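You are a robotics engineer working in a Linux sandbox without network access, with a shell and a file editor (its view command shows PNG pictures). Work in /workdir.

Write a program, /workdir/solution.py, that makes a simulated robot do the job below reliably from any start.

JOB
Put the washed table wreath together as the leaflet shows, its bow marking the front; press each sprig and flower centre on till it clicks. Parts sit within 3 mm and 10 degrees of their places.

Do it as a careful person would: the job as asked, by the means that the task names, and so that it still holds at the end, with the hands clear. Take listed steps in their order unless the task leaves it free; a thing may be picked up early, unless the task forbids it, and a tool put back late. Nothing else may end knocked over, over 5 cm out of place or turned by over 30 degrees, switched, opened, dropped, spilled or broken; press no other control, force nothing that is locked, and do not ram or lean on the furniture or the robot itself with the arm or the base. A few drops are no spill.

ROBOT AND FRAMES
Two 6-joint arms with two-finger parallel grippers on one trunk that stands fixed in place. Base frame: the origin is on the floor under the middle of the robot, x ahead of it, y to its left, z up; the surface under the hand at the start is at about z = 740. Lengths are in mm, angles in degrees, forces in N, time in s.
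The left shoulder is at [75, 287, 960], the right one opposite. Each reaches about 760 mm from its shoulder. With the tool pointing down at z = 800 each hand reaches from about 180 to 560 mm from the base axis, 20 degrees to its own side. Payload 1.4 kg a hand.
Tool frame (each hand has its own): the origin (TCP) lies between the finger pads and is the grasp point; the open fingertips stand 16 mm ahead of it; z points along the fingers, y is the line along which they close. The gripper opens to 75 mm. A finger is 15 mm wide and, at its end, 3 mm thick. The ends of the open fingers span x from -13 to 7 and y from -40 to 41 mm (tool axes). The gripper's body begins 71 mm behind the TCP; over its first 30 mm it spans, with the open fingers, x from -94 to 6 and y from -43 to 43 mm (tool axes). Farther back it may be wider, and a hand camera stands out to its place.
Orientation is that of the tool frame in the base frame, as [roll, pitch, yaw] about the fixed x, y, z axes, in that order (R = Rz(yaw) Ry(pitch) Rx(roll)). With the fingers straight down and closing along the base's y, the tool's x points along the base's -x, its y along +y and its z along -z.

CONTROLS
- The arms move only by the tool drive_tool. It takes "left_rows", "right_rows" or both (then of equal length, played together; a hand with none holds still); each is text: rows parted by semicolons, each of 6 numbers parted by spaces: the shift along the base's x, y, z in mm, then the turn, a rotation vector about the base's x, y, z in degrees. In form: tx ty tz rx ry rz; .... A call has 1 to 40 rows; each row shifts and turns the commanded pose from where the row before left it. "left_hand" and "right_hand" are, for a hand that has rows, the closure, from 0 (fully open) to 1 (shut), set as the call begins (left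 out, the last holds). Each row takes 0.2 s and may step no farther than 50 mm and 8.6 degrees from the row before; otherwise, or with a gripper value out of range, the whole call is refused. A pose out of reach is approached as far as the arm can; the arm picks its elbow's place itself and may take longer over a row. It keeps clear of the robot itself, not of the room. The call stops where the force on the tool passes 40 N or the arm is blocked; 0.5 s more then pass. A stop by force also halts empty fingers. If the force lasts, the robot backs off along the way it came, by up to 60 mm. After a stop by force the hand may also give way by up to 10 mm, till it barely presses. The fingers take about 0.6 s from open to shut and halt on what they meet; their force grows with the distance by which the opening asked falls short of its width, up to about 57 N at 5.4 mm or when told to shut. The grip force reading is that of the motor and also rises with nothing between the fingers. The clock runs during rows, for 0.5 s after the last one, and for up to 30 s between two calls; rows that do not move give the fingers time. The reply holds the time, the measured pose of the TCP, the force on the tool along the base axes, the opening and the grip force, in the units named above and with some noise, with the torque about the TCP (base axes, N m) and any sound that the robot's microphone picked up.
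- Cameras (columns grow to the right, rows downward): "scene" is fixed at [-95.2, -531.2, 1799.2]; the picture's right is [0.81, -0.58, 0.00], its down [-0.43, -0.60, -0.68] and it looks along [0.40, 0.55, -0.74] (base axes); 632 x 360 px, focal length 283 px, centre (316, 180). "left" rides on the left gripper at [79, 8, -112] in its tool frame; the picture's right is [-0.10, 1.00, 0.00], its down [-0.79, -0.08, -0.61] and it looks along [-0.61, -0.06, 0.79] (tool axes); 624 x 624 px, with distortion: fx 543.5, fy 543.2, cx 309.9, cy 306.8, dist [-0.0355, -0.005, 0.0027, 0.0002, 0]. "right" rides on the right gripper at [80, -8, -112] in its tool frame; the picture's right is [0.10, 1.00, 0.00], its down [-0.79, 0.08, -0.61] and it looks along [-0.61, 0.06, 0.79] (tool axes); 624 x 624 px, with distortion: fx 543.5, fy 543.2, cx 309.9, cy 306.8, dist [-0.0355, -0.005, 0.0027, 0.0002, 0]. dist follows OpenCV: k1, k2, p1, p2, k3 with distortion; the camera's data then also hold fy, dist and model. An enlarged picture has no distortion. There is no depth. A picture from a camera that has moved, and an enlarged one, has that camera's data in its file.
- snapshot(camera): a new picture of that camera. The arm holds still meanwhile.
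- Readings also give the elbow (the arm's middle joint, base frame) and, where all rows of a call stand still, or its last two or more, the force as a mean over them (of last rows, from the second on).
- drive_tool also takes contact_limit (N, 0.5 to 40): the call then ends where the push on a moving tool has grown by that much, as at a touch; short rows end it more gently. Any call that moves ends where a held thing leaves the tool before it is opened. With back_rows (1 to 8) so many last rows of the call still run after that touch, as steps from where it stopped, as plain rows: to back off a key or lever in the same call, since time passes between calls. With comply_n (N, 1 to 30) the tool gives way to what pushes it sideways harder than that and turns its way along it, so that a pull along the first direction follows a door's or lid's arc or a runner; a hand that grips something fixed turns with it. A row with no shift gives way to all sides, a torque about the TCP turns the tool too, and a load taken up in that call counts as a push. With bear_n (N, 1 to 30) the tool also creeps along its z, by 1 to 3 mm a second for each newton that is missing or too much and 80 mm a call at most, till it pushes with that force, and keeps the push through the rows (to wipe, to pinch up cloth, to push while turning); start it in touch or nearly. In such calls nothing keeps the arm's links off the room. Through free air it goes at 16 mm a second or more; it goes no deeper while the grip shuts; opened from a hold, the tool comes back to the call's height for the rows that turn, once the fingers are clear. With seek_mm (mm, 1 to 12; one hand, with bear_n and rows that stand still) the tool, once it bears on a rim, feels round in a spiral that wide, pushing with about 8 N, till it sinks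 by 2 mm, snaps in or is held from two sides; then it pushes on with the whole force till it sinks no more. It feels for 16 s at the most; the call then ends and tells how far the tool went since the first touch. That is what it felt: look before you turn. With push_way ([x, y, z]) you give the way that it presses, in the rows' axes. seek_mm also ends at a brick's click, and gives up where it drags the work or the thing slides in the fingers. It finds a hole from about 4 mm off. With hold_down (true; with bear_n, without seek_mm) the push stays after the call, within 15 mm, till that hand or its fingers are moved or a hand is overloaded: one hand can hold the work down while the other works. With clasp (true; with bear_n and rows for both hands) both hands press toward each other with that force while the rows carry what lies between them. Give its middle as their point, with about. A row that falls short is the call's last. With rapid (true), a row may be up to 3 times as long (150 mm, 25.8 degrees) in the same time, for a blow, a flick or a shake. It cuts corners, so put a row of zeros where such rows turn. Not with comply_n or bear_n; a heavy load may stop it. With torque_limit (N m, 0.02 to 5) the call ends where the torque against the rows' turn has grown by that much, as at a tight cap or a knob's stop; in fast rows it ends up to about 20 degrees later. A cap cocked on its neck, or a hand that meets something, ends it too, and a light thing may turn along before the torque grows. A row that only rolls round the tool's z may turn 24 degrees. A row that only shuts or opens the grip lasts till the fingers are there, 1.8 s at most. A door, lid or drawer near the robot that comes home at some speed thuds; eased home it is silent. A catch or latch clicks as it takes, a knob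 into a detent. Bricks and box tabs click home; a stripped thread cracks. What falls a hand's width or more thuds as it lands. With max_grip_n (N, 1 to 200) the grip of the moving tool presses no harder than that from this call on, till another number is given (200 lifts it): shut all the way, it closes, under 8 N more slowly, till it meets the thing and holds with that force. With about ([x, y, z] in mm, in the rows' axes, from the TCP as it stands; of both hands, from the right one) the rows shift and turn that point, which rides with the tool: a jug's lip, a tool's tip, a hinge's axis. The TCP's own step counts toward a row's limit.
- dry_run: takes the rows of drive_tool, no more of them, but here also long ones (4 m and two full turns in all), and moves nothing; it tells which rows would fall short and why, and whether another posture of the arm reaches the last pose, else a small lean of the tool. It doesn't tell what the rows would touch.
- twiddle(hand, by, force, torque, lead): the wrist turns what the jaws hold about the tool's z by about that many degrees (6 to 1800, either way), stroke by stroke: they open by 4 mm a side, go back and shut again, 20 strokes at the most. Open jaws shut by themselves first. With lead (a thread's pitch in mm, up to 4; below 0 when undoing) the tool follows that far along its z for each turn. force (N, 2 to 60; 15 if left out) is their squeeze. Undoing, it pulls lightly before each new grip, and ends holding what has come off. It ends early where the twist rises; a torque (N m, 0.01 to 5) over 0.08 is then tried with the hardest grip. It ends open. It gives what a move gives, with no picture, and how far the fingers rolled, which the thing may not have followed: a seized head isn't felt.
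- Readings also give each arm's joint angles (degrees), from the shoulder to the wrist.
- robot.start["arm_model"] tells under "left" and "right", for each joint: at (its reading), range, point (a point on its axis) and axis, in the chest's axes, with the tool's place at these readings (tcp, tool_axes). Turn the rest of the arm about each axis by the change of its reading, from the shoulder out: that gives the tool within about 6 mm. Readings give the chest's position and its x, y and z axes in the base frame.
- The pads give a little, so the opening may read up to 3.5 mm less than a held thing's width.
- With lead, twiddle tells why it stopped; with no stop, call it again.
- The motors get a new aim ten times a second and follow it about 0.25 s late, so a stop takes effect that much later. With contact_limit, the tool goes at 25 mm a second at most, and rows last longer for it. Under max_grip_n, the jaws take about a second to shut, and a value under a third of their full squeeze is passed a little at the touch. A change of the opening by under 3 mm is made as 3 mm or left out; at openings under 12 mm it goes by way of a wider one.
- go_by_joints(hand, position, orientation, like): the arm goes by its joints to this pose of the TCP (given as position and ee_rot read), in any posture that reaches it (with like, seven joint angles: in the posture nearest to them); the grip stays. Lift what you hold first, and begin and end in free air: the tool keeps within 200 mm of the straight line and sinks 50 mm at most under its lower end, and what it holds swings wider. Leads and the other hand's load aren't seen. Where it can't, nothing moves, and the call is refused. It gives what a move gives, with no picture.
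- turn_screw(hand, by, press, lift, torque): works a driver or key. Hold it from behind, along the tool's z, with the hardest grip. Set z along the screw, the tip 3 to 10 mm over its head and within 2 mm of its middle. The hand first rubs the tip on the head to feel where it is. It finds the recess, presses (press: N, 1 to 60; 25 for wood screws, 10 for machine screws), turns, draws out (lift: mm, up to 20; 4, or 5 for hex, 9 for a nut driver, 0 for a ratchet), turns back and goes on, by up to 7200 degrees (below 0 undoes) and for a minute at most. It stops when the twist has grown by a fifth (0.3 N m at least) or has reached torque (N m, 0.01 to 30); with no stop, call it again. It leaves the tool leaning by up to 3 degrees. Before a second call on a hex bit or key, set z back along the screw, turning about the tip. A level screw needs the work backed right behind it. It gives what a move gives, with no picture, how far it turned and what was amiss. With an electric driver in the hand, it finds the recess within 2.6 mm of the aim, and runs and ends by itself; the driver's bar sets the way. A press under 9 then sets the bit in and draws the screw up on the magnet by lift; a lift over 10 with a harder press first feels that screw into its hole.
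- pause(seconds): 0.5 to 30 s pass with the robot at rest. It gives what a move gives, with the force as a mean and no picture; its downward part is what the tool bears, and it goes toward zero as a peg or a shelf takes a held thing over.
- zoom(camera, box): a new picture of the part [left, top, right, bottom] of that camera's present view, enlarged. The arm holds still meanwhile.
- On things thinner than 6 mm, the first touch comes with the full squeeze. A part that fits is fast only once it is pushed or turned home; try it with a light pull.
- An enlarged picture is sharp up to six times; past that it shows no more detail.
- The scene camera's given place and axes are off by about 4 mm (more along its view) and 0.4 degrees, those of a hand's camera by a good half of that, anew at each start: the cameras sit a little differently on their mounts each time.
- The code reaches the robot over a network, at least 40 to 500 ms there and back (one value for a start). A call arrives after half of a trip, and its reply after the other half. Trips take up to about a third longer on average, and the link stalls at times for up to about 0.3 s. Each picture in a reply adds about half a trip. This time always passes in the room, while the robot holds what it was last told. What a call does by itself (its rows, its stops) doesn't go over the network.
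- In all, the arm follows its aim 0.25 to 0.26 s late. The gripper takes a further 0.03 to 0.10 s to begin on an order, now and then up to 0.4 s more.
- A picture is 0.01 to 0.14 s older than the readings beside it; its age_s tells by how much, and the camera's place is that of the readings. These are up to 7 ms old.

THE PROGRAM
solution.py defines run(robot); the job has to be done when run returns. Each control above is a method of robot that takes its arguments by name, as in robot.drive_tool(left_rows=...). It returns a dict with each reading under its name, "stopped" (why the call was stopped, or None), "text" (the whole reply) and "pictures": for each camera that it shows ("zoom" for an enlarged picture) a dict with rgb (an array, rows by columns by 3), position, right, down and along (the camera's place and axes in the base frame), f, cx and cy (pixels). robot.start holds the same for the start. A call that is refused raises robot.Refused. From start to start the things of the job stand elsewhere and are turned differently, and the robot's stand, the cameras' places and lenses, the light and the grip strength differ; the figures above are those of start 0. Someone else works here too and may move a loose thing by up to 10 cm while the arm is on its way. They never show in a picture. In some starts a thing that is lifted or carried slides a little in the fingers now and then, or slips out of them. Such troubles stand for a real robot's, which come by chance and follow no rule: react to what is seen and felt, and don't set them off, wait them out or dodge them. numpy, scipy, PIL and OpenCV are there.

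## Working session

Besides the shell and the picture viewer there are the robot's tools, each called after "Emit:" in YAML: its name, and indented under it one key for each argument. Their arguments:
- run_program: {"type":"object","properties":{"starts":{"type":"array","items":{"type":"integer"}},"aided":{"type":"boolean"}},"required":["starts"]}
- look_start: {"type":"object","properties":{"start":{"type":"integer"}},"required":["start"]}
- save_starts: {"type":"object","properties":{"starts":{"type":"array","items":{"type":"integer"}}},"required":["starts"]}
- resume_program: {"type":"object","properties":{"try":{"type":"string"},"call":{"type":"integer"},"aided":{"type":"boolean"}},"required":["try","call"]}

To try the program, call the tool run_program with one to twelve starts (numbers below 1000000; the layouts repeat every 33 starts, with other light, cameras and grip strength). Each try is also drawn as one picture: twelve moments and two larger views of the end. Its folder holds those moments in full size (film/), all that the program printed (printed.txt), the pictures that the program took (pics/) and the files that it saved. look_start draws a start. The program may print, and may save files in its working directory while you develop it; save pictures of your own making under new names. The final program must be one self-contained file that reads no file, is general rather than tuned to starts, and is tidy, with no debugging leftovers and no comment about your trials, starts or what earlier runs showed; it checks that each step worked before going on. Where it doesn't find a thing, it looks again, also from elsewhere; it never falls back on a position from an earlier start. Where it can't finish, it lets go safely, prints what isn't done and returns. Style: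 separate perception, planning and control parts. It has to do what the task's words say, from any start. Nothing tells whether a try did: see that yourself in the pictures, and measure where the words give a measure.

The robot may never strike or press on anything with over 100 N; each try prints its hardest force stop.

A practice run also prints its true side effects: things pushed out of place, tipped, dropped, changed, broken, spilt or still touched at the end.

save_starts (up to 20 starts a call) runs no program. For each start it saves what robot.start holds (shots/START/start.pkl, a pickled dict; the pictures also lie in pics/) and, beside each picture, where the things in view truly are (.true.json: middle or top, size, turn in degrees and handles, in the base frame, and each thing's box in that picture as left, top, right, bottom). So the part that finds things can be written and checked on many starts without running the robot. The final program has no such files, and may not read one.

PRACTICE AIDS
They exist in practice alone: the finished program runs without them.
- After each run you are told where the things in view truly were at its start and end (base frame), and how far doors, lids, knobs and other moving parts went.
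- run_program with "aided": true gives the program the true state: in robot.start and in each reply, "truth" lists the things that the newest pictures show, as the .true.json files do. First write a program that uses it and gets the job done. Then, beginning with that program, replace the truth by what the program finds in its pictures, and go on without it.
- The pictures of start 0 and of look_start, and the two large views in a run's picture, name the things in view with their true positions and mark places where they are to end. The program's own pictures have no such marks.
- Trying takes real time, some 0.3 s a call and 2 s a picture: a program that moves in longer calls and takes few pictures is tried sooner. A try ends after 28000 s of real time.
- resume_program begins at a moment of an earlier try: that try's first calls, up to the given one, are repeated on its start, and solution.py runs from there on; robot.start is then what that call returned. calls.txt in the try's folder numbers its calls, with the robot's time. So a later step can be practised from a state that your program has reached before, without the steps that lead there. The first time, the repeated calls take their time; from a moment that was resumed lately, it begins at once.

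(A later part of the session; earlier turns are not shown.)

Emit:
run_program:
  starts: [12,13,14,69,48,49,50,51,52,53,54,55]
  aided: true

```text
start 12: the program ran to its end; ended at 1498 s after 723 calls; force stops 0; side effects: none; picture: runs/022_start12/film.png
truly, at the start (base frame, mm): wreath ring middle [459.0, 45.0, 779.0], turned 179.0 degrees; plastic flower middle [574.0, -198.0, 758.0], turned -89.0 degrees; plastic flower middle [576.0, -288.0, 758.0], turned -89.0 degrees; plastic flower middle [498.0, -290.0, 758.0], turned -89.0 degrees; plastic flower middle [497.0, -200.0, 758.0], turned -89.0 degrees; battery candle middle [402.0, -197.0, 797.0], turned 121.0 degrees; berry sprig middle [553.0, 427.0, 774.0], turned -90.0 degrees; flower centre middle [584.0, -409.0, 748.0], turned 108.0 degrees; leaf sprig middle [572.0, 354.0, 759.0], turned -176.0 degrees; berry sprig middle [481.0, 343.0, 774.0], turned 21.0 degrees; flower centre middle [496.0, -407.0, 748.0], turned 150.0 degrees; leaf sprig middle [506.0, 400.0, 759.0], turned -91.0 degrees; berry sprig middle [429.0, 321.0, 759.0], turned 67.0 degrees; flower centre middle [413.0, -388.0, 748.0], turned 137.0 degrees; leaf sprig middle [385.0, 363.0, 759.0], turned -68.0 degrees; berry sprig middle [317.0, 465.0, 759.0], turned 2.0 degrees
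truly, at the end (base frame, mm): wreath ring middle [459.0, 45.0, 779.0], turned 179.0 degrees; plastic flower middle [399.0, 109.0, 806.0], turned -63.0 degrees; plastic flower middle [523.0, 106.0, 806.0], turned -14.0 degrees; plastic flower middle [520.0, -19.0, 806.0], turned -44.0 degrees; plastic flower middle [396.0, -15.0, 806.0], turned 4.0 degrees; battery candle middle [459.0, 45.0, 803.0], turned 149.0 degrees; berry sprig middle [374.0, 25.0, 797.0], turned -151.0 degrees; flower centre middle [523.0, 106.0, 816.0], turned 167.0 degrees; leaf sprig middle [544.0, 21.0, 797.0], turned -47.0 degrees; berry sprig middle [438.0, 131.0, 797.0], turned 5.0 degrees; flower centre middle [520.0, -18.0, 816.0], turned -166.0 degrees; leaf sprig middle [375.0, 70.0, 797.0], turned 16.0 degrees; berry sprig middle [480.0, -40.0, 797.0], turned 58.0 degrees; flower centre middle [399.0, 109.0, 816.0], turned -165.0 degrees; leaf sprig middle [434.0, -39.0, 797.0], turned 135.0 degrees; berry sprig middle [545.0, 66.0, 797.0], turned -73.0 degrees
cpu 65 wall 1867 views 165 calls 723 [1, 4, 4, 4, 4]

start 13: the program ran to its end; ended at 1564 s after 731 calls; force stops 0; side effects: none; picture: runs/022_start13/film.png
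truly, at the start (base frame, mm): wreath ring middle [403.0, 24.0, 779.0], turned 72.0 degrees; plastic flower middle [513.0, -265.0, 758.0], turned -91.0 degrees; plastic flower middle [511.0, -355.0, 758.0], turned -91.0 degrees; plastic flower middle [433.0, -353.0, 758.0], turned -91.0 degrees; plastic flower middle [435.0, -263.0, 758.0], turned -91.0 degrees; battery candle middle [306.0, -251.0, 797.0], turned -100.0 degrees; berry sprig middle [503.0, 377.0, 774.0], turned -90.0 degrees; leaf sprig middle [606.0, 313.0, 756.0], turned -132.0 degrees; berry sprig middle [445.0, 247.0, 760.0], turned -89.0 degrees; leaf sprig middle [431.0, 377.0, 774.0], turned 95.0 degrees; berry sprig middle [359.0, 293.0, 774.0], turned 132.0 degrees; leaf sprig middle [273.0, 319.0, 760.0], turned -6.0 degrees; berry sprig middle [268.0, 394.0, 759.0], turned -45.0 degrees; leaf sprig middle [354.0, 394.0, 760.0], turned -61.0 degrees; white drying tray middle [404.0, -307.0, 750.0], turned -91.0 degrees; white drying tray middle [395.0, 335.0, 748.0], turned -90.0 degrees
truly, at the end (base frame, mm): wreath ring middle [403.0, 24.0, 779.0], turned 72.0 degrees; plastic flower middle [482.0, 63.0, 806.0], turned -4.0 degrees; plastic flower middle [364.0, 103.0, 806.0], turned -50.0 degrees; plastic flower middle [324.0, -16.0, 806.0], turned 29.0 degrees; plastic flower middle [443.0, -55.0, 806.0], turned -50.0 degrees; battery candle middle [403.0, 23.0, 803.0], turned -89.0 degrees; berry sprig middle [398.0, -64.0, 797.0], turned -138.0 degrees; flower centre middle [364.0, 102.0, 816.0], turned -46.0 degrees; leaf sprig middle [330.0, 72.0, 797.0], turned 41.0 degrees; berry sprig middle [408.0, 112.0, 797.0], turned 156.0 degrees; flower centre middle [482.0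, 63.0, 816.0], turned -145.0 degrees; leaf sprig middle [452.0, 97.0, 797.0], turned 45.0 degrees; berry sprig middle [315.0, 29.0, 797.0], turned 83.0 degrees; flower centre middle [443.0, -55.0, 816.0], turned 176.0 degrees; leaf sprig middle [355.0, -50.0, 797.0], turned 44.0 degrees; berry sprig middle [491.0, 19.0, 797.0], turned -48.0 degrees
cpu 73 wall 1926 views 172 calls 731 [1, 4, 4, 4, 4]

start 14: the program ran to its end; ended at 1762 s after 763 calls; force stops 0; side effects: none; picture: runs/022_start14/film.png
truly, at the start (base frame, mm): wreath ring middle [469.0, 104.0, 779.0], turned 131.0 degrees; plastic flower middle [616.0, -162.0, 758.0], turned -93.0 degrees; plastic flower middle [612.0, -252.0, 758.0], turned -93.0 degrees; plastic flower middle [538.0, -158.0, 758.0], turned -93.0 degrees; battery candle middle [424.0, -142.0, 797.0], turned -93.0 degrees; berry sprig middle [703.0, 405.0, 756.0], turned -109.0 degrees; flower centre middle [398.0, -317.0, 748.0], turned 89.0 degrees; leaf sprig middle [603.0, 393.0, 774.0], turned -16.0 degrees; berry sprig middle [524.0, 370.0, 760.0], turned -16.0 degrees; flower centre middle [549.0, -356.0, 748.0], turned 48.0 degrees; berry sprig middle [463.0, 361.0, 760.0], turned 8.0 degrees; flower centre middle [488.0, -343.0, 748.0], turned -140.0 degrees; leaf sprig middle [370.0, 414.0, 760.0], turned -99.0 degrees; berry sprig middle [367.0, 492.0, 760.0], turned -92.0 degrees; flower centre middle [489.0, -395.0, 748.0], turned 124.0 degrees; leaf sprig middle [459.0, 477.0, 774.0], turned -43.0 degrees
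truly, at the end (base frame, mm): wreath ring middle [469.0, 104.0, 779.0], turned 131.0 degrees; plastic flower middle [476.0, 192.0, 806.0], turned -86.0 degrees; plastic flower middle [556.0, 97.0, 806.0], turned -38.0 degrees; plastic flower middle [462.0, 16.0, 806.0], turned -83.0 degrees; plastic flower middle [381.0, 111.0, 806.0], turned -38.0 degrees; battery candle middle [469.0, 104.0, 803.0], turned -66.0 degrees; berry sprig middle [541.0, 55.0, 797.0], turned 98.0 degrees; flower centre middle [475.0, 192.0, 816.0], turned -156.0 degrees; leaf sprig middle [548.0, 142.0, 797.0], turned -50.0 degrees; berry sprig middle [518.0, 177.0, 797.0], turned 71.0 degrees; flower centre middle [556.0, 97.0, 816.0], turned 89.0 degrees; leaf sprig middle [507.0, 25.0, 797.0], turned 125.0 degrees; berry sprig middle [396.0, 154.0, 797.0], turned 150.0 degrees; flower centre middle [381.0, 111.0, 816.0], turned -84.0 degrees; leaf sprig middle [431.0, 184.0, 797.0], turned -4.0 degrees; berry sprig middle [419.0, 32.0, 797.0], turned 137.0 degrees
cpu 68 wall 2063 views 168 calls 763 [1, 4, 4, 4, 4]

start 69: the program ran to its end; ended at 1749 s after 819 calls; force stops 0; side effects: none; picture: runs/022_start69/film.png
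truly, at the start (base frame, mm): wreath ring middle [472.0, 174.0, 779.0], turned -108.0 degrees; plastic flower middle [607.0, -108.0, 758.0], turned -88.0 degrees; plastic flower middle [611.0, -198.0, 758.0], turned -88.0 degrees; plastic flower middle [533.0, -201.0, 758.0], turned -88.0 degrees; plastic flower middle [529.0, -111.0, 758.0], turned -88.0 degrees; battery candle middle [400.0, -88.0, 797.0], turned -56.0 degrees; berry sprig middle [705.0, 455.0, 756.0], turned -172.0 degrees; flower centre middle [633.0, -296.0, 748.0], turned 120.0 degrees; leaf sprig middle [621.0, 432.0, 759.0], turned 163.0 degrees; berry sprig middle [520.0, 427.0, 759.0], turned 63.0 degrees; flower centre middle [495.0, -296.0, 748.0], turned -119.0 degrees; leaf sprig middle [570.0, 516.0, 759.0], turned 15.0 degrees; berry sprig middle [459.0, 443.0, 774.0], turned 132.0 degrees; leaf sprig middle [369.0, 580.0, 774.0], turned -91.0 degrees; berry sprig middle [387.0, 527.0, 774.0], turned -117.0 degrees; flower centre middle [443.0, -234.0, 752.0], turned 6.0 degrees
truly, at the end (base frame, mm): wreath ring middle [472.0, 174.0, 779.0], turned -108.0 degrees; plastic flower middle [393.0, 133.0, 806.0], turned -4.0 degrees; plastic flower middle [431.0, 252.0, 806.0], turned 5.0 degrees; plastic flower middle [550.0, 214.0, 806.0], turned -64.0 degrees; plastic flower middle [512.0, 95.0, 806.0], turned -76.0 degrees; battery candle middle [471.0, 174.0, 803.0], turned -29.0 degrees; berry sprig middle [468.0, 86.0, 797.0], turned -94.0 degrees; leaf sprig middle [398.0, 221.0, 797.0], turned -46.0 degrees; berry sprig middle [560.0, 169.0, 797.0], turned -142.0 degrees; leaf sprig middle [424.0, 100.0, 797.0], turned 148.0 degrees; berry sprig middle [476.0, 262.0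, 797.0], turned 115.0 degrees; flower centre middle [550.0, 214.0, 816.0], turned 106.0 degrees; leaf sprig middle [519.0, 248.0, 797.0], turned -138.0 degrees; berry sprig middle [384.0, 178.0, 797.0], turned -161.0 degrees; leaf sprig middle [546.0, 126.0, 797.0], turned -33.0 degrees; white drying tray middle [499.0, -158.0, 750.0], turned -88.0 degrees
cpu 79 wall 2203 views 182 calls 819 [1, 4, 4, 4, 4]

start 48: the program ran to its end; ended at 1967 s after 801 calls; force stops 0; side effects: none; picture: runs/022_start48/film.png
truly, at the start (base frame, mm): wreath ring middle [453.0, 39.0, 779.0], turned -95.0 degrees; plastic flower middle [542.0, -350.0, 758.0], turned -89.0 degrees; plastic flower middle [464.0, -351.0, 758.0], turned -89.0 degrees; plastic flower middle [463.0, -261.0, 758.0], turned -89.0 degrees; battery candle middle [311.0, -285.0, 797.0], turned 119.0 degrees; berry sprig middle [546.0, 399.0, 759.0], turned -113.0 degrees; leaf sprig middle [686.0, 318.0, 756.0], turned -150.0 degrees; flower centre middle [383.0, -328.0, 752.0], turned -19.0 degrees; leaf sprig middle [487.0, 359.0, 760.0], turned 83.0 degrees; berry sprig middle [432.0, 322.0, 760.0], turned -11.0 degrees; leaf sprig middle [324.0, 312.0, 760.0], turned -14.0 degrees; berry sprig middle [355.0, 395.0, 759.0], turned 14.0 degrees; leaf sprig middle [447.0, 272.0, 760.0], turned 78.0 degrees; white drying tray middle [433.0, -306.0, 750.0], turned -89.0 degrees; white drying tray middle [445.0, 335.0, 748.0], turned -90.0 degrees
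truly, at the end (base frame, mm): wreath ring middle [453.0, 39.0, 779.0], turned -95.0 degrees; plastic flower middle [520.0, 96.0, 806.0], turned -48.0 degrees; plastic flower middle [510.0, -28.0, 806.0], turned -49.0 degrees; plastic flower middle [386.0, -18.0, 806.0], turned 26.0 degrees; plastic flower middle [396.0, 106.0, 806.0], turned -48.0 degrees; battery candle middle [454.0, 39.0, 803.0], turned 117.0 degrees; berry sprig middle [437.0, 126.0, 797.0], turned 42.0 degrees; flower centre middle [510.0, -28.0, 816.0], turned 67.0 degrees; leaf sprig middle [483.0, 122.0, 797.0], turned 116.0 degrees; berry sprig middle [540.0, 55.0, 797.0], turned -97.0 degrees; flower centre middle [396.0, 106.0, 816.0], turned 35.0 degrees; flower centre middle [386.0, -18.0, 816.0], turned -7.0 degrees; leaf sprig middle [536.0, 10.0, 797.0], turned -24.0 degrees; berry sprig middle [366.0, 24.0, 797.0], turned 84.0 degrees; flower centre middle [520.0, 96.0, 816.0], turned -67.0 degrees; white drying tray middle [433.0, -306.0, 750.0], turned -89.0 degrees
cpu 76 wall 2395 views 178 calls 801 [1, 4, 4, 4, 4]

start 49: the program ran to its end; ended at 1904 s after 872 calls; force stops 0; side effects: none; picture: runs/022_start49/film.png
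truly, at the start (base frame, mm): wreath ring middle [476.0, 134.0, 779.0], turned -110.0 degrees; plastic flower middle [599.0, -151.0, 758.0], turned -85.0 degrees; plastic flower middle [606.0, -241.0, 758.0], turned -85.0 degrees; plastic flower middle [529.0, -247.0, 758.0], turned -85.0 degrees; plastic flower middle [521.0, -157.0, 758.0], turned -85.0 degrees; battery candle middle [384.0, -167.0, 797.0], turned -65.0 degrees; berry sprig middle [603.0, 477.0, 774.0], turned -90.0 degrees; flower centre middle [473.0, -231.0, 752.0], turned -147.0 degrees; leaf sprig middle [690.0, 420.0, 756.0], turned -36.0 degrees; berry sprig middle [487.0, 357.0, 760.0], turned 0.0 degrees; flower centre middle [438.0, -241.0, 752.0], turned -94.0 degrees; leaf sprig middle [585.0, 390.0, 760.0], turned -75.0 degrees; berry sprig middle [459.0, 393.0, 774.0], turned 132.0 degrees; flower centre middle [446.0, -376.0, 748.0], turned 131.0 degrees; leaf sprig middle [387.0, 393.0, 774.0], turned -154.0 degrees; berry sprig middle [575.0, 566.0, 755.0], turned 72.0 degrees
truly, at the end (base frame, mm): wreath ring middle [476.0, 134.0, 779.0], turned -110.0 degrees; plastic flower middle [556.0, 172.0, 806.0], turned -72.0 degrees; plastic flower middle [514.0, 54.0, 806.0], turned -67.0 degrees; plastic flower middle [396.0, 97.0, 806.0], turned 0.0 degrees; plastic flower middle [439.0, 214.0, 806.0], turned 16.0 degrees; battery candle middle [475.0, 134.0, 803.0], turned -25.0 degrees; berry sprig middle [564.0, 127.0, 797.0], turned -124.0 degrees; flower centre middle [397.0, 97.0, 816.0], turned -111.0 degrees; leaf sprig middle [527.0, 207.0, 797.0], turned -51.0 degrees; berry sprig middle [389.0, 142.0, 797.0], turned 160.0 degrees; leaf sprig middle [404.0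, 185.0, 797.0], turned -39.0 degrees; berry sprig middle [469.0, 47.0, 797.0], turned 82.0 degrees; leaf sprig middle [426.0, 62.0, 797.0], turned 160.0 degrees; berry sprig middle [484.0, 222.0, 797.0], turned -80.0 degrees; flower centre middle [556.0, 172.0, 816.0], turned 89.0 degrees; leaf sprig middle [548.0, 84.0, 797.0], turned -34.0 degrees
cpu 98 wall 2214 views 214 calls 872 [1, 4, 4, 4, 4]

start 50: the program ran to its end; ended at 1680 s after 699 calls; force stops 0; side effects: none; picture: runs/022_start50/film.png
truly, at the start (base frame, mm): wreath ring middle [436.0, 88.0, 779.0], turned 62.0 degrees; plastic flower middle [550.0, -170.0, 758.0], turned -91.0 degrees; plastic flower middle [549.0, -260.0, 758.0], turned -91.0 degrees; plastic flower middle [471.0, -259.0, 758.0], turned -91.0 degrees; plastic flower middle [472.0, -169.0, 758.0], turned -91.0 degrees; battery candle middle [357.0, -157.0, 797.0], turned -91.0 degrees; berry sprig middle [671.0, 407.0, 756.0], turned -41.0 degrees; flower centre middle [393.0, -231.0, 752.0], turned -91.0 degrees; leaf sprig middle [553.0, 393.0, 774.0], turned -16.0 degrees; berry sprig middle [481.0, 393.0, 774.0], turned 21.0 degrees; flower centre middle [613.0, -274.0, 748.0], turned -110.0 degrees; leaf sprig middle [418.0, 409.0, 761.0], turned 60.0 degrees; berry sprig middle [519.0, 369.0, 759.0], turned 79.0 degrees; flower centre middle [422.0, -177.0, 752.0], turned -32.0 degrees; leaf sprig middle [347.0, 412.0, 759.0], turned -12.0 degrees; berry sprig middle [337.0, 477.0, 774.0], turned -117.0 degrees
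truly, at the end (base frame, mm): wreath ring middle [437.0, 88.0, 779.0], turned 62.0 degrees; plastic flower middle [521.0, 115.0, 806.0], turned -38.0 degrees; plastic flower middle [410.0, 172.0, 806.0], turned -58.0 degrees; plastic flower middle [353.0, 63.0, 806.0], turned -15.0 degrees; plastic flower middle [463.0, 4.0, 806.0], turned -80.0 degrees; battery candle middle [436.0, 89.0, 803.0], turned -59.0 degrees; berry sprig middle [522.0, 69.0, 797.0], turned -131.0 degrees; flower centre middle [520.0, 115.0, 816.0], turned -59.0 degrees; leaf sprig middle [496.0, 153.0, 797.0], turned -44.0 degrees; berry sprig middle [456.0, 174.0, 797.0], turned -7.0 degrees; leaf sprig middle [501.0, 29.0, 797.0], turned 163.0 degrees; berry sprig middle [351.0, 108.0, 797.0], turned 76.0 degrees; leaf sprig middle [372.0, 148.0, 797.0], turned 17.0 degrees; berry sprig middle [417.0, 3.0, 797.0], turned 172.0 degrees; leaf sprig middle [377.0, 24.0, 797.0], turned -118.0 degrees; white drying tray middle [440.0, -214.0, 750.0], turned -91.0 degrees
cpu 69 wall 1982 views 163 calls 699 [1, 4, 4, 4, 4]

start 51: the program ran to its end; ended at 1753 s after 822 calls; force stops 0; side effects: none; picture: runs/022_start51/film.png
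truly, at the start (base frame, mm): wreath ring middle [441.0, 14.0, 779.0], turned 153.0 degrees; plastic flower middle [603.0, -270.0, 758.0], turned -90.0 degrees; plastic flower middle [603.0, -360.0, 758.0], turned -90.0 degrees; plastic flower middle [525.0, -360.0, 758.0], turned -90.0 degrees; plastic flower middle [525.0, -270.0, 758.0], turned -90.0 degrees; battery candle middle [431.0, -238.0, 797.0], turned 16.0 degrees; berry sprig middle [695.0, 296.0, 756.0], turned -93.0 degrees; flower centre middle [418.0, -446.0, 748.0], turned 5.0 degrees; leaf sprig middle [592.0, 427.0, 759.0], turned 121.0 degrees; berry sprig middle [446.0, 342.0, 759.0], turned 172.0 degrees; flower centre middle [438.0, -336.0, 752.0], turned -124.0 degrees; leaf sprig middle [528.0, 374.0, 760.0], turned 53.0 degrees; berry sprig middle [466.0, 295.0, 759.0], turned 71.0 degrees; flower centre middle [527.0, -448.0, 748.0], turned -163.0 degrees; leaf sprig middle [377.0, 320.0, 774.0], turned -156.0 degrees; flower centre middle [570.0, -455.0, 748.0], turned 67.0 degrees
truly, at the end (base frame, mm): wreath ring middle [441.0, 14.0, 779.0], turned 153.0 degrees; plastic flower middle [525.0, 40.0, 806.0], turned 10.0 degrees; plastic flower middle [468.0, -71.0, 806.0], turned -44.0 degrees; plastic flower middle [357.0, -13.0, 806.0], turned 1.0 degrees; battery candle middle [441.0, 13.0, 803.0], turned 47.0 degrees; berry sprig middle [527.0, -5.0, 797.0], turned -135.0 degrees; flower centre middle [525.0, 40.0, 816.0], turned 82.0 degrees; leaf sprig middle [382.0, -51.0, 797.0], turned 105.0 degrees; berry sprig middle [355.0, 33.0, 797.0], turned 32.0 degrees; flower centre middle [357.0, -13.0, 816.0], turned -91.0 degrees; leaf sprig middle [376.0, 73.0, 797.0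], turned 58.0 degrees; berry sprig middle [422.0, -72.0, 797.0], turned 49.0 degrees; flower centre middle [468.0, -70.0, 816.0], turned -115.0 degrees; leaf sprig middle [501.0, 79.0, 797.0], turned 176.0 degrees; berry sprig middle [460.0, 100.0, 797.0], turned -42.0 degrees; leaf sprig middle [506.0, -46.0, 797.0], turned 33.0 degrees
cpu 77 wall 2138 views 176 calls 822 [1, 4, 4, 4, 4]

start 52: the program ran to its end; ended at 1680 s after 753 calls; force stops 0; side effects: none; picture: runs/022_start52/film.png
truly, at the start (base frame, mm): wreath ring middle [483.0, 95.0, 779.0], turned -163.0 degrees; plastic flower middle [598.0, -156.0, 758.0], turned -92.0 degrees; plastic flower middle [594.0, -246.0, 758.0], turned -92.0 degrees; plastic flower middle [516.0, -243.0, 758.0], turned -92.0 degrees; plastic flower middle [520.0, -153.0, 758.0], turned -92.0 degrees; battery candle middle [373.0, -269.0, 797.0], turned 28.0 degrees; berry sprig middle [612.0, 391.0, 760.0], turned 50.0 degrees; flower centre middle [636.0, -329.0, 748.0], turned 88.0 degrees; leaf sprig middle [729.0, 384.0, 756.0], turned -17.0 degrees; berry sprig middle [546.0, 385.0, 760.0], turned -155.0 degrees; flower centre middle [456.0, -344.0, 748.0], turned -99.0 degrees; leaf sprig middle [515.0, 456.0, 760.0], turned 135.0 degrees; berry sprig middle [459.0, 396.0, 774.0], turned 136.0 degrees; flower centre middle [452.0, -225.0, 752.0], turned 141.0 degrees; leaf sprig middle [387.0, 390.0, 774.0], turned -150.0 degrees; berry sprig middle [357.0, 461.0, 762.0], turned -71.0 degrees
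truly, at the end (base frame, mm): wreath ring middle [483.0, 95.0, 779.0], turned -162.0 degrees; plastic flower middle [405.0, 135.0, 806.0], turned -60.0 degrees; plastic flower middle [523.0, 173.0, 806.0], turned -33.0 degrees; plastic flower middle [561.0, 54.0, 806.0], turned -60.0 degrees; plastic flower middle [442.0, 17.0, 806.0], turned -109.0 degrees; battery candle middle [482.0, 94.0, 803.0], turned 61.0 degrees; berry sprig middle [557.0, 142.0, 797.0], turned -102.0 degrees; flower centre middle [524.0, 173.0, 816.0], turned -179.0 degrees; leaf sprig middle [571.0, 98.0, 797.0], turned 109.0 degrees; berry sprig middle [409.0, 47.0, 797.0], turned -89.0 degrees; flower centre middle [405.0, 135.0, 816.0], turned -55.0 degrees; leaf sprig middle [487.0, 7.0, 797.0], turned -64.0 degrees; berry sprig middle [436.0, 169.0, 797.0], turned 109.0 degrees; flower centre middle [442.0, 17.0, 816.0], turned 171.0 degrees; leaf sprig middle [395.0, 91.0, 797.0], turned 139.0 degrees; berry sprig middle [530.0, 20.0, 797.0], turned 128.0 degrees
cpu 69 wall 2128 views 167 calls 753 [1, 4, 4, 4, 4]

start 53: the program ran to its end; ended at 2017 s after 926 calls; force stops 0; side effects: none; picture: runs/022_start53/film.png
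truly, at the start (base frame, mm): wreath ring middle [459.0, 6.0, 779.0], turned -93.0 degrees; plastic flower middle [593.0, -268.0, 758.0], turned -90.0 degrees; plastic flower middle [593.0, -358.0, 758.0], turned -90.0 degrees; plastic flower middle [515.0, -358.0, 758.0], turned -90.0 degrees; plastic flower middle [515.0, -268.0, 758.0], turned -90.0 degrees; battery candle middle [416.0, -245.0, 797.0], turned -88.0 degrees; berry sprig middle [739.0, 315.0, 756.0], turned -58.0 degrees; flower centre middle [649.0, -341.0, 748.0], turned -59.0 degrees; leaf sprig middle [614.0, 315.0, 759.0], turned 48.0 degrees; berry sprig middle [531.0, 293.0, 774.0], turned 21.0 degrees; flower centre middle [401.0, -448.0, 748.0], turned -97.0 degrees; leaf sprig middle [550.0, 355.0, 760.0], turned 72.0 degrees; berry sprig middle [475.0, 265.0, 759.0], turned 103.0 degrees; flower centre middle [466.0, -450.0, 748.0], turned -93.0 degrees; leaf sprig middle [374.0, 326.0, 759.0], turned 134.0 degrees; berry sprig middle [369.0, 416.0, 759.0], turned 78.0 degrees
truly, at the end (base frame, mm): wreath ring middle [459.0, 6.0, 779.0], turned -93.0 degrees; plastic flower middle [525.0, 65.0, 806.0], turned -53.0 degrees; plastic flower middle [518.0, -60.0, 806.0], turned -48.0 degrees; plastic flower middle [393.0, -52.0, 806.0], turned -123.0 degrees; plastic flower middle [401.0, 71.0, 806.0], turned -49.0 degrees; battery candle middle [460.0, 5.0, 803.0], turned -61.0 degrees; berry sprig middle [546.0, 24.0, 797.0], turned 86.0 degrees; flower centre middle [525.0, 65.0, 816.0], turned -17.0 degrees; leaf sprig middle [543.0, -21.0, 797.0], turned 146.0 degrees; berry sprig middle [373.0, -12.0, 797.0], turned -28.0 degrees; flower centre middle [518.0, -60.0,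 816.0], turned -41.0 degrees; leaf sprig middle [376.0, 34.0, 797.0], turned 61.0 degrees; berry sprig middle [477.0, -80.0, 797.0], turned 101.0 degrees; flower centre middle [394.0, -52.0, 816.0], turned -36.0 degrees; leaf sprig middle [432.0, -77.0, 797.0], turned 115.0 degrees; berry sprig middle [442.0, 92.0, 797.0], turned -17.0 degrees
cpu 97 wall 2425 views 225 calls 926 [1, 4, 4, 4, 4]

start 54: the program ran to its end; ended at 1619 s after 765 calls; force stops 0; side effects: none; picture: runs/022_start54/film.png
truly, at the start (base frame, mm): wreath ring middle [472.0, 132.0, 779.0], turned 16.0 degrees; plastic flower middle [610.0, -153.0, 758.0], turned -90.0 degrees; plastic flower middle [610.0, -243.0, 758.0], turned -90.0 degrees; plastic flower middle [532.0, -244.0, 758.0], turned -90.0 degrees; plastic flower middle [532.0, -154.0, 758.0], turned -90.0 degrees; battery candle middle [417.0, -143.0, 797.0], turned -90.0 degrees; berry sprig middle [603.0, 449.0, 759.0], turned 43.0 degrees; flower centre middle [564.0, -336.0, 748.0], turned -177.0 degrees; leaf sprig middle [620.0, 385.0, 760.0], turned 179.0 degrees; berry sprig middle [510.0, 368.0, 759.0], turned 83.0 degrees; flower centre middle [514.0, -335.0, 748.0], turned -40.0 degrees; leaf sprig middle [544.0, 426.0, 759.0], turned 37.0 degrees; berry sprig middle [448.0, 407.0, 760.0], turned -63.0 degrees; flower centre middle [435.0, -217.0, 752.0], turned -88.0 degrees; leaf sprig middle [387.0, 393.0, 774.0], turned -154.0 degrees; berry sprig middle [386.0, 504.0, 760.0], turned -11.0 degrees
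truly, at the end (base frame, mm): wreath ring middle [472.0, 132.0, 779.0], turned 16.0 degrees; plastic flower middle [395.0, 175.0, 806.0], turned -46.0 degrees; plastic flower middle [515.0, 209.0, 806.0], turned -29.0 degrees; plastic flower middle [549.0, 89.0, 806.0], turned -44.0 degrees; plastic flower middle [428.0, 56.0, 806.0], turned -120.0 degrees; battery candle middle [472.0, 133.0, 803.0], turned -60.0 degrees; berry sprig middle [427.0, 208.0, 797.0], turned 63.0 degrees; leaf sprig middle [384.0, 131.0, 797.0], turned -12.0 degrees; berry sprig middle [517.0, 57.0, 797.0], turned 44.0 degrees; flower centre middle [549.0, 89.0, 816.0], turned -10.0 degrees; leaf sprig middle [560.0, 133.0, 797.0], turned 180.0 degrees; berry sprig middle [548.0, 177.0, 797.0], turned -160.0 degrees; leaf sprig middle [471.0, 220.0, 797.0], turned 177.0 degrees; flower centre middle [515.0, 209.0, 816.0], turned 73.0 degrees; leaf sprig middle [473.0, 44.0, 797.0], turned -72.0 degrees; tea towel middle [100.0, -525.0, 999.0], its own corners [[316.0, -519.0, 847.0], [-103.0, -513.0, 833.0], [-112.0, -532.0, 852.0], [295.0, -541.0, 835.0]], 6% lying open
cpu 68 wall 1996 views 172 calls 765 [1, 4, 4, 4, 4]

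start 55: the program ran to its end; ended at 1553 s after 737 calls; force stops 0; side effects: none; picture: runs/022_start55/film.png
truly, at the start (base frame, mm): wreath ring middle [400.0, 23.0, 779.0], turned -11.0 degrees; plastic flower middle [573.0, -243.0, 758.0], turned -87.0 degrees; plastic flower middle [578.0, -332.0, 758.0], turned -87.0 degrees; plastic flower middle [500.0, -336.0, 758.0], turned -87.0 degrees; plastic flower middle [495.0, -247.0, 758.0], turned -87.0 degrees; battery candle middle [344.0, -252.0, 797.0], turned -68.0 degrees; berry sprig middle [553.0, 377.0, 774.0], turned -90.0 degrees; flower centre middle [567.0, -445.0, 748.0], turned 143.0 degrees; leaf sprig middle [662.0, 271.0, 756.0], turned 117.0 degrees; berry sprig middle [466.0, 258.0, 759.0], turned 91.0 degrees; flower centre middle [404.0, -320.0, 752.0], turned 153.0 degrees; leaf sprig middle [495.0, 321.0, 759.0], turned 92.0 degrees; berry sprig middle [398.0, 253.0, 759.0], turned 87.0 degrees; flower centre middle [451.0, -279.0, 752.0], turned 89.0 degrees; leaf sprig middle [337.0, 293.0, 774.0], turned -154.0 degrees; berry sprig middle [399.0, 327.0, 759.0], turned 71.0 degrees
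truly, at the end (base frame, mm): wreath ring middle [400.0, 23.0, 779.0], turned -11.0 degrees; plastic flower middle [350.0, 96.0, 806.0], turned -52.0 degrees; plastic flower middle [473.0, 72.0, 806.0], turned 7.0 degrees; plastic flower middle [449.0, -50.0, 806.0], turned -53.0 degrees; plastic flower middle [327.0, -26.0, 806.0], turned 23.0 degrees; battery candle middle [400.0, 22.0, 803.0], turned -31.0 degrees; berry sprig middle [394.0, 111.0, 797.0], turned -131.0 degrees; flower centre middle [351.0, 96.0, 816.0], turned -153.0 degrees; leaf sprig middle [479.0, -15.0, 797.0], turned 20.0 degrees; berry sprig middle [406.0, -64.0, 797.0], turned 108.0 degrees; flower centre middle [473.0, 73.0, 816.0], turned -175.0 degrees; leaf sprig middle [321.0, 62.0, 797.0], turned 137.0 degrees; berry sprig middle [488.0, 30.0, 797.0], turned 79.0 degrees; flower centre middle [449.0, -49.0, 816.0], turned 122.0 degrees; leaf sprig middle [439.0, 103.0, 797.0], turned -180.0 degrees; berry sprig middle [312.0, 17.0, 797.0], turned 95.0 degrees
cpu 71 wall 1953 views 168 calls 737 [1, 4, 4, 4, 4]
```

```bash
cd /workdir && python3 /tmp/sumr.py 022 2>&1 | cut -c1-220 | head -90
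```

```text
== 022_start12
172 t376 berry [431. 319.4 759.2] ly l h22p135a8 c1 o47 ['h49p15a8'] r c3 
    inhand 200 0.53 True [0. 0.5 7.4] tilt 2 -> [-1.1 -0.1 1.1] tilt 2 [2.2 -0.9 5.9] 2.2
534 t1118 pink [575.9 -288.9 758.1] up r h3p20a16 c3 o63 [] r c4 STAGE
    set_down 548 [323.8 -89.2 740.] [0. 0. 1.]
== 022_start13
220 t483 berry [272.8 396.5 759.4] ly l h49p90a8 c3 o41 ['h22p-90a8', 'h49p15a8'] l c3 
    ! winding 233 right 2 [13. 13. 13. 13. 9.1 66.9]
    ! winding 242 left 2 [13. 13. 13. 13. 11.1 62.9]
    inhand 248 0.67 False [-5.4 2.6 3.1] tilt 77 -> [-0.2 0.9 -5.] tilt 77 [-6.5 -0.2 0.6] 11.6
    XX 248 hand_over NoWay a part has slid too far to be passed to the other hand
    set_down 253 [325.5 -305.7 759.5] [-1. 0. 0.]
253 t570 berry [295. -305.7 759.5] ly r h22p-105a8 c0 o47 ['h49p15a8'] l c3 
    look False [-10.1 -2.4 0.1] [-6.6 0.6 0.6] tilt 90
259 t580 berry [284.9 -308.1 759.6] ly r h22p-90a8 c1 o47 ['h49p15a8'] l c3 
    inhand 285 0.55 True [-1.7 -0.3 6.2] tilt 1 -> [-1.7 -1.2 2.1] tilt 1 [0.1 -1.5 4.3] 1.8
689 t1472 centre [299.2 -489. 747.2] up r h6p38a16 c6 o33 [] r c13 
    engage 715 True [ n9 7.3]f1 [-0.4 -1.3 11.8]f2 [-0.5 -1.0 4.7]f1 [0.2 -0.6 1.1]f3
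== 022_start14
188 t457 berry [522. 372.7 759.6] ly l h49p120a8 c3 o41 ['h22p150a8', 'h49p15a8'] l c3 
    inhand 214 0.56 False [1.6 2.1 3.7] tilt 59 -> [0.8 -0.8 -6.] tilt 59 [9.2 -0.5 -3.3] 1.9
246 t591 berry [697.4 407.2 755.4] ly l h36p-43a8L-30 c7 o62 [] l c4 STAGE
    set_down 262 [428.4 -131.3 759.5] [-1. 0. 0.]
262 t636 berry [397.9 -131.3 759.5] ly r h22p-90a8 c0 o47 ['h49p30a8'] l c3 
    look False [-5.8 6.5 0.1] [-1.4 -0.7 0.6] tilt 90
269 t654 berry [392.2 -124.8 759.6] ly r h22p-75a8 c4 o41 ['h49p30a8'] l c3 
    engage 311 True [ n12 .9]f2 [-1.2 1.4 15.3]f-0 [-2.1 -0.5 7.7]f1 [-2.1 -1.0 1.1]f3
326 t778 leaf [455.1 479.6 775.6] up l h49p15a8 c0 o47 [] l c3 
    engage 352 True [ n9 .2]f2 [-1.6 -1.6 13.8]f0 [-0.9 -1.9 7.9]f0 [-0.8 -2.2 1.8]f3
668 t1551 centre [546.5 -353.7 748.] up r h6p45a16 c3 o33 [] r c15 
    engage 695 True [ n10 11.3]f1 [-0.1 0.7 13.2]f1 [-1.9 0.8 3.2]f0 [-2.1 1.7 -0.3]f2
711 t1646 centre [396.1 -314.8 748.1] up r h4p0a16 c1 o33 [] r c1 STAGE
    set_down 725 [402.8 -40. 740.] [0. 0. 1.]
== 022_start48
191 t478 berry [550.8 400.4 759.3] ly l h49p-45a8 c4 o41 ['h22p-120a8', 'h49p15a8'] l c3 
    inhand 207 0.4 False [-0.1 -1.3 -0.4] tilt 112 -> [-0.1 -6.6 -4.6] tilt 112 [6.4 -0.1 6.4] 4.4
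249 t623 berry [528.9 255.1 759.1] ly l h22p120a8 c16 o47 ['h49p45a8'] r c5 
    pick 255 False w 74.9 False
255 t642 berry [527.5 255. 759.3] ly l h22p90a8 c5 o47 [] l c3 STAGE
    set_down 271 [284.9 -83. 755.5] [0.7 0.7 0.]
600 t1490 purple [545.5 -259.7 758.3] up r h2p10a16 c2 o63 [] r c3 STAGE
    set_down 614 [306.5 -161.5 740.] [0. 0. 1.]
753 t1853 centre [362. -448.1 747.5] up r h6p38a16 c2 o33 [] r c13 
    engage 784 True [ n14 1 11.6]f0 [0.1 -1.4 9.1]f1 [0.7 -0.6 6.4]f1 [0.0 -0.1 1.9]f0
== 022_start49
   survey 70 {'candle': 1, 'berry': 3, 'leaf': 4, 'purple': 2, 'pink': 2, 'centre': 4} trays 2 room 271
132 t303 berry [450.8 385.6 760.5] ly l h22p-90a8 c2 o47 ['h49p30a8'] r c3 
    look False [-6.4 10.9 16.3] [-3.5 0.5 2.8] tilt 0
138 t315 berry [444.4 396.5 776.8] up l h49p0a8 c1 o47 [] l c3 
    look False [1.8 -7.7 -17.4] [-1.7 -7.1 -14.6] tilt 0
144 t330 berry [446.2 388.8 759.4] ly l h22p-105a8 c3 o47 ['h49p30a8'] r c3 
    look False [-0.5 7.8 16.] [-2.2 0.7 1.4] tilt 0
150 t341 berry [445.8 396.6 775.4] up l h49p15a8 c3 o47 [] l c3 
    look False [1.1 -8.3 -15.8] [-1. -7.6 -14.3] tilt 0
156 t357 berry [446.9 388.4 759.7] ly l h22p-75a8 c6 o47 ['h49p30a8'] r c3 
    look False [-0.1 8.3 16.5] [-1.2 0.8 2.1] tilt 0
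200 t446 berry [564.9 569. 755.4] ly l h30p7a9L-90 c6 o75.0 [] l c5 STAGE
    set_down 217 [366.4 17. 755.5] [-0.7 -0.7 0.]
217 t494 berry [344.8 -4.5 755.5] ly r h22p-75a8 c0 o47 ['h49p15a8'] l c3 
    XX 265 advance NoWay a berry part wasn't found
   REFIND 273 [0. 0.] 0.0
   survey 306 {'berry': 1, 'leaf': 4, 'purple': 2, 'pink': 2, 'centre': 4} trays 2 room 269
446 t984 leaf [574. 392.6 760.1] ly l h22p-90a8 c7 o47 ['h49p45a8'] r c5 
    ! call 475 ['take_aim', 'try_to_go'] {'left hand out of reach, approached as far as the arm can': 'row 8 (row 8: the arm would meet the other arm; short by 14.0 mm and 4
497 t1089 leaf [677.8 423.5 755.9] ly l h30p7a9L-90 c5 o75.0 [] l c5 STAGE
    set_down 513 [366.4 17. 755.5] [-0.7 -0.7 0.]
610 t1342 pink [513.2 -153.4 758.3] up r h0p45a16 c3 o63 [] r c8 
    ! call 626 ['take_aim', 'try_to_go'] {'left hand out of reach, approached as far as the arm can': 'row 5 (row 5: the arm would meet the other arm; short by 12.0 mm and 4
    ! call 627 ['engage', 'approach', 'line'] {'right hand out of reach, approached as far as the arm can': 'row 1 (row 1: the arm would meet the other arm; short by 11.0 mm
    engage 627 False n0  engage 627 False
    ! call 629 ['take_aim', 'go', 'try_to_go'] {'left hand out of reach, approached as far as the arm can': 'row 1 (row 1: the arm would meet the other arm; short by 6.0 mm 
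    ! call 630 ['take_aim', 'go', 'try_to_go'] {'left hand out of reach, approached as far as the arm can': 'row 1 (row 1: the arm would meet the other arm; short by 3.0 mm 
    ! call 631 ['take_aim', 'go', 'try_to_go'] {'left hand out of reach, approached as far as the arm can': 'row 1 (row 1: the arm would meet the other arm; short by 7.0 mm 
    ! call 632 ['take_aim', 'go', 'try_to_go'] {'left hand out of reach, approached as far as the arm can': 'row 1 (row 1: the arm would meet the other arm; short by 10.0 mm
    XX 632 take_aim NoWay the right arm didn't get where it was sent
    ! call 633 ['set_down', 'go', 'try_to_go'] {'right hand out of reach, approached as far as the arm can': 'row 3 (row 3: the arm would meet the other arm; short by 7.0 mm
    ! call 634 ['set_down', 'go', 'try_to_go'] {'left hand out of reach, approached as far as the arm can': 'row 1 (row 1: the arm would meet the other arm; short by 5.0 mm 
    set_down 639 [384.4 -273.5 749.] [0. 0. 1.]
639 t1404 pink [384.4 -273.5 753.] up r h0p45a16 c5 o63 [] r c8 
    pick 643 False w 74.8 False
668 t1477 purple [590.4 -147.1 758.6] up r h3p30a16 c3 o63 [] r c4 STAGE
    set_down 682 [344.8 -4.5 740.] [0. 0. 1.]
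707 t1568 centre [464.9 -227.5 751.3] up r h5p20a16 c1 o33 [] r c10 
    aim 724 True (4, 0) (3, 0.42) dseat [-0.1 0.]
820 t1801 centre [460.3 -281.1 751.5] up r h4p0a16 c1 o33 [] r c1 STAGE
    set_down 834 [394.8 -54.5 740.] [0. 0. 1.]
== 022_start50
212 t524 berry [683.6 396.1 755.1] ly l h36p137a8L-15 c6 o53 [] l c3 STAGE
    set_down 230 [311.4 22.8 755.5] [-0. -1. 0.]
230 t583 berry [311.4 -7.7 755.5] ly r h22p-90a8 c0 o47 ['h49p30a8'] l c3 
```

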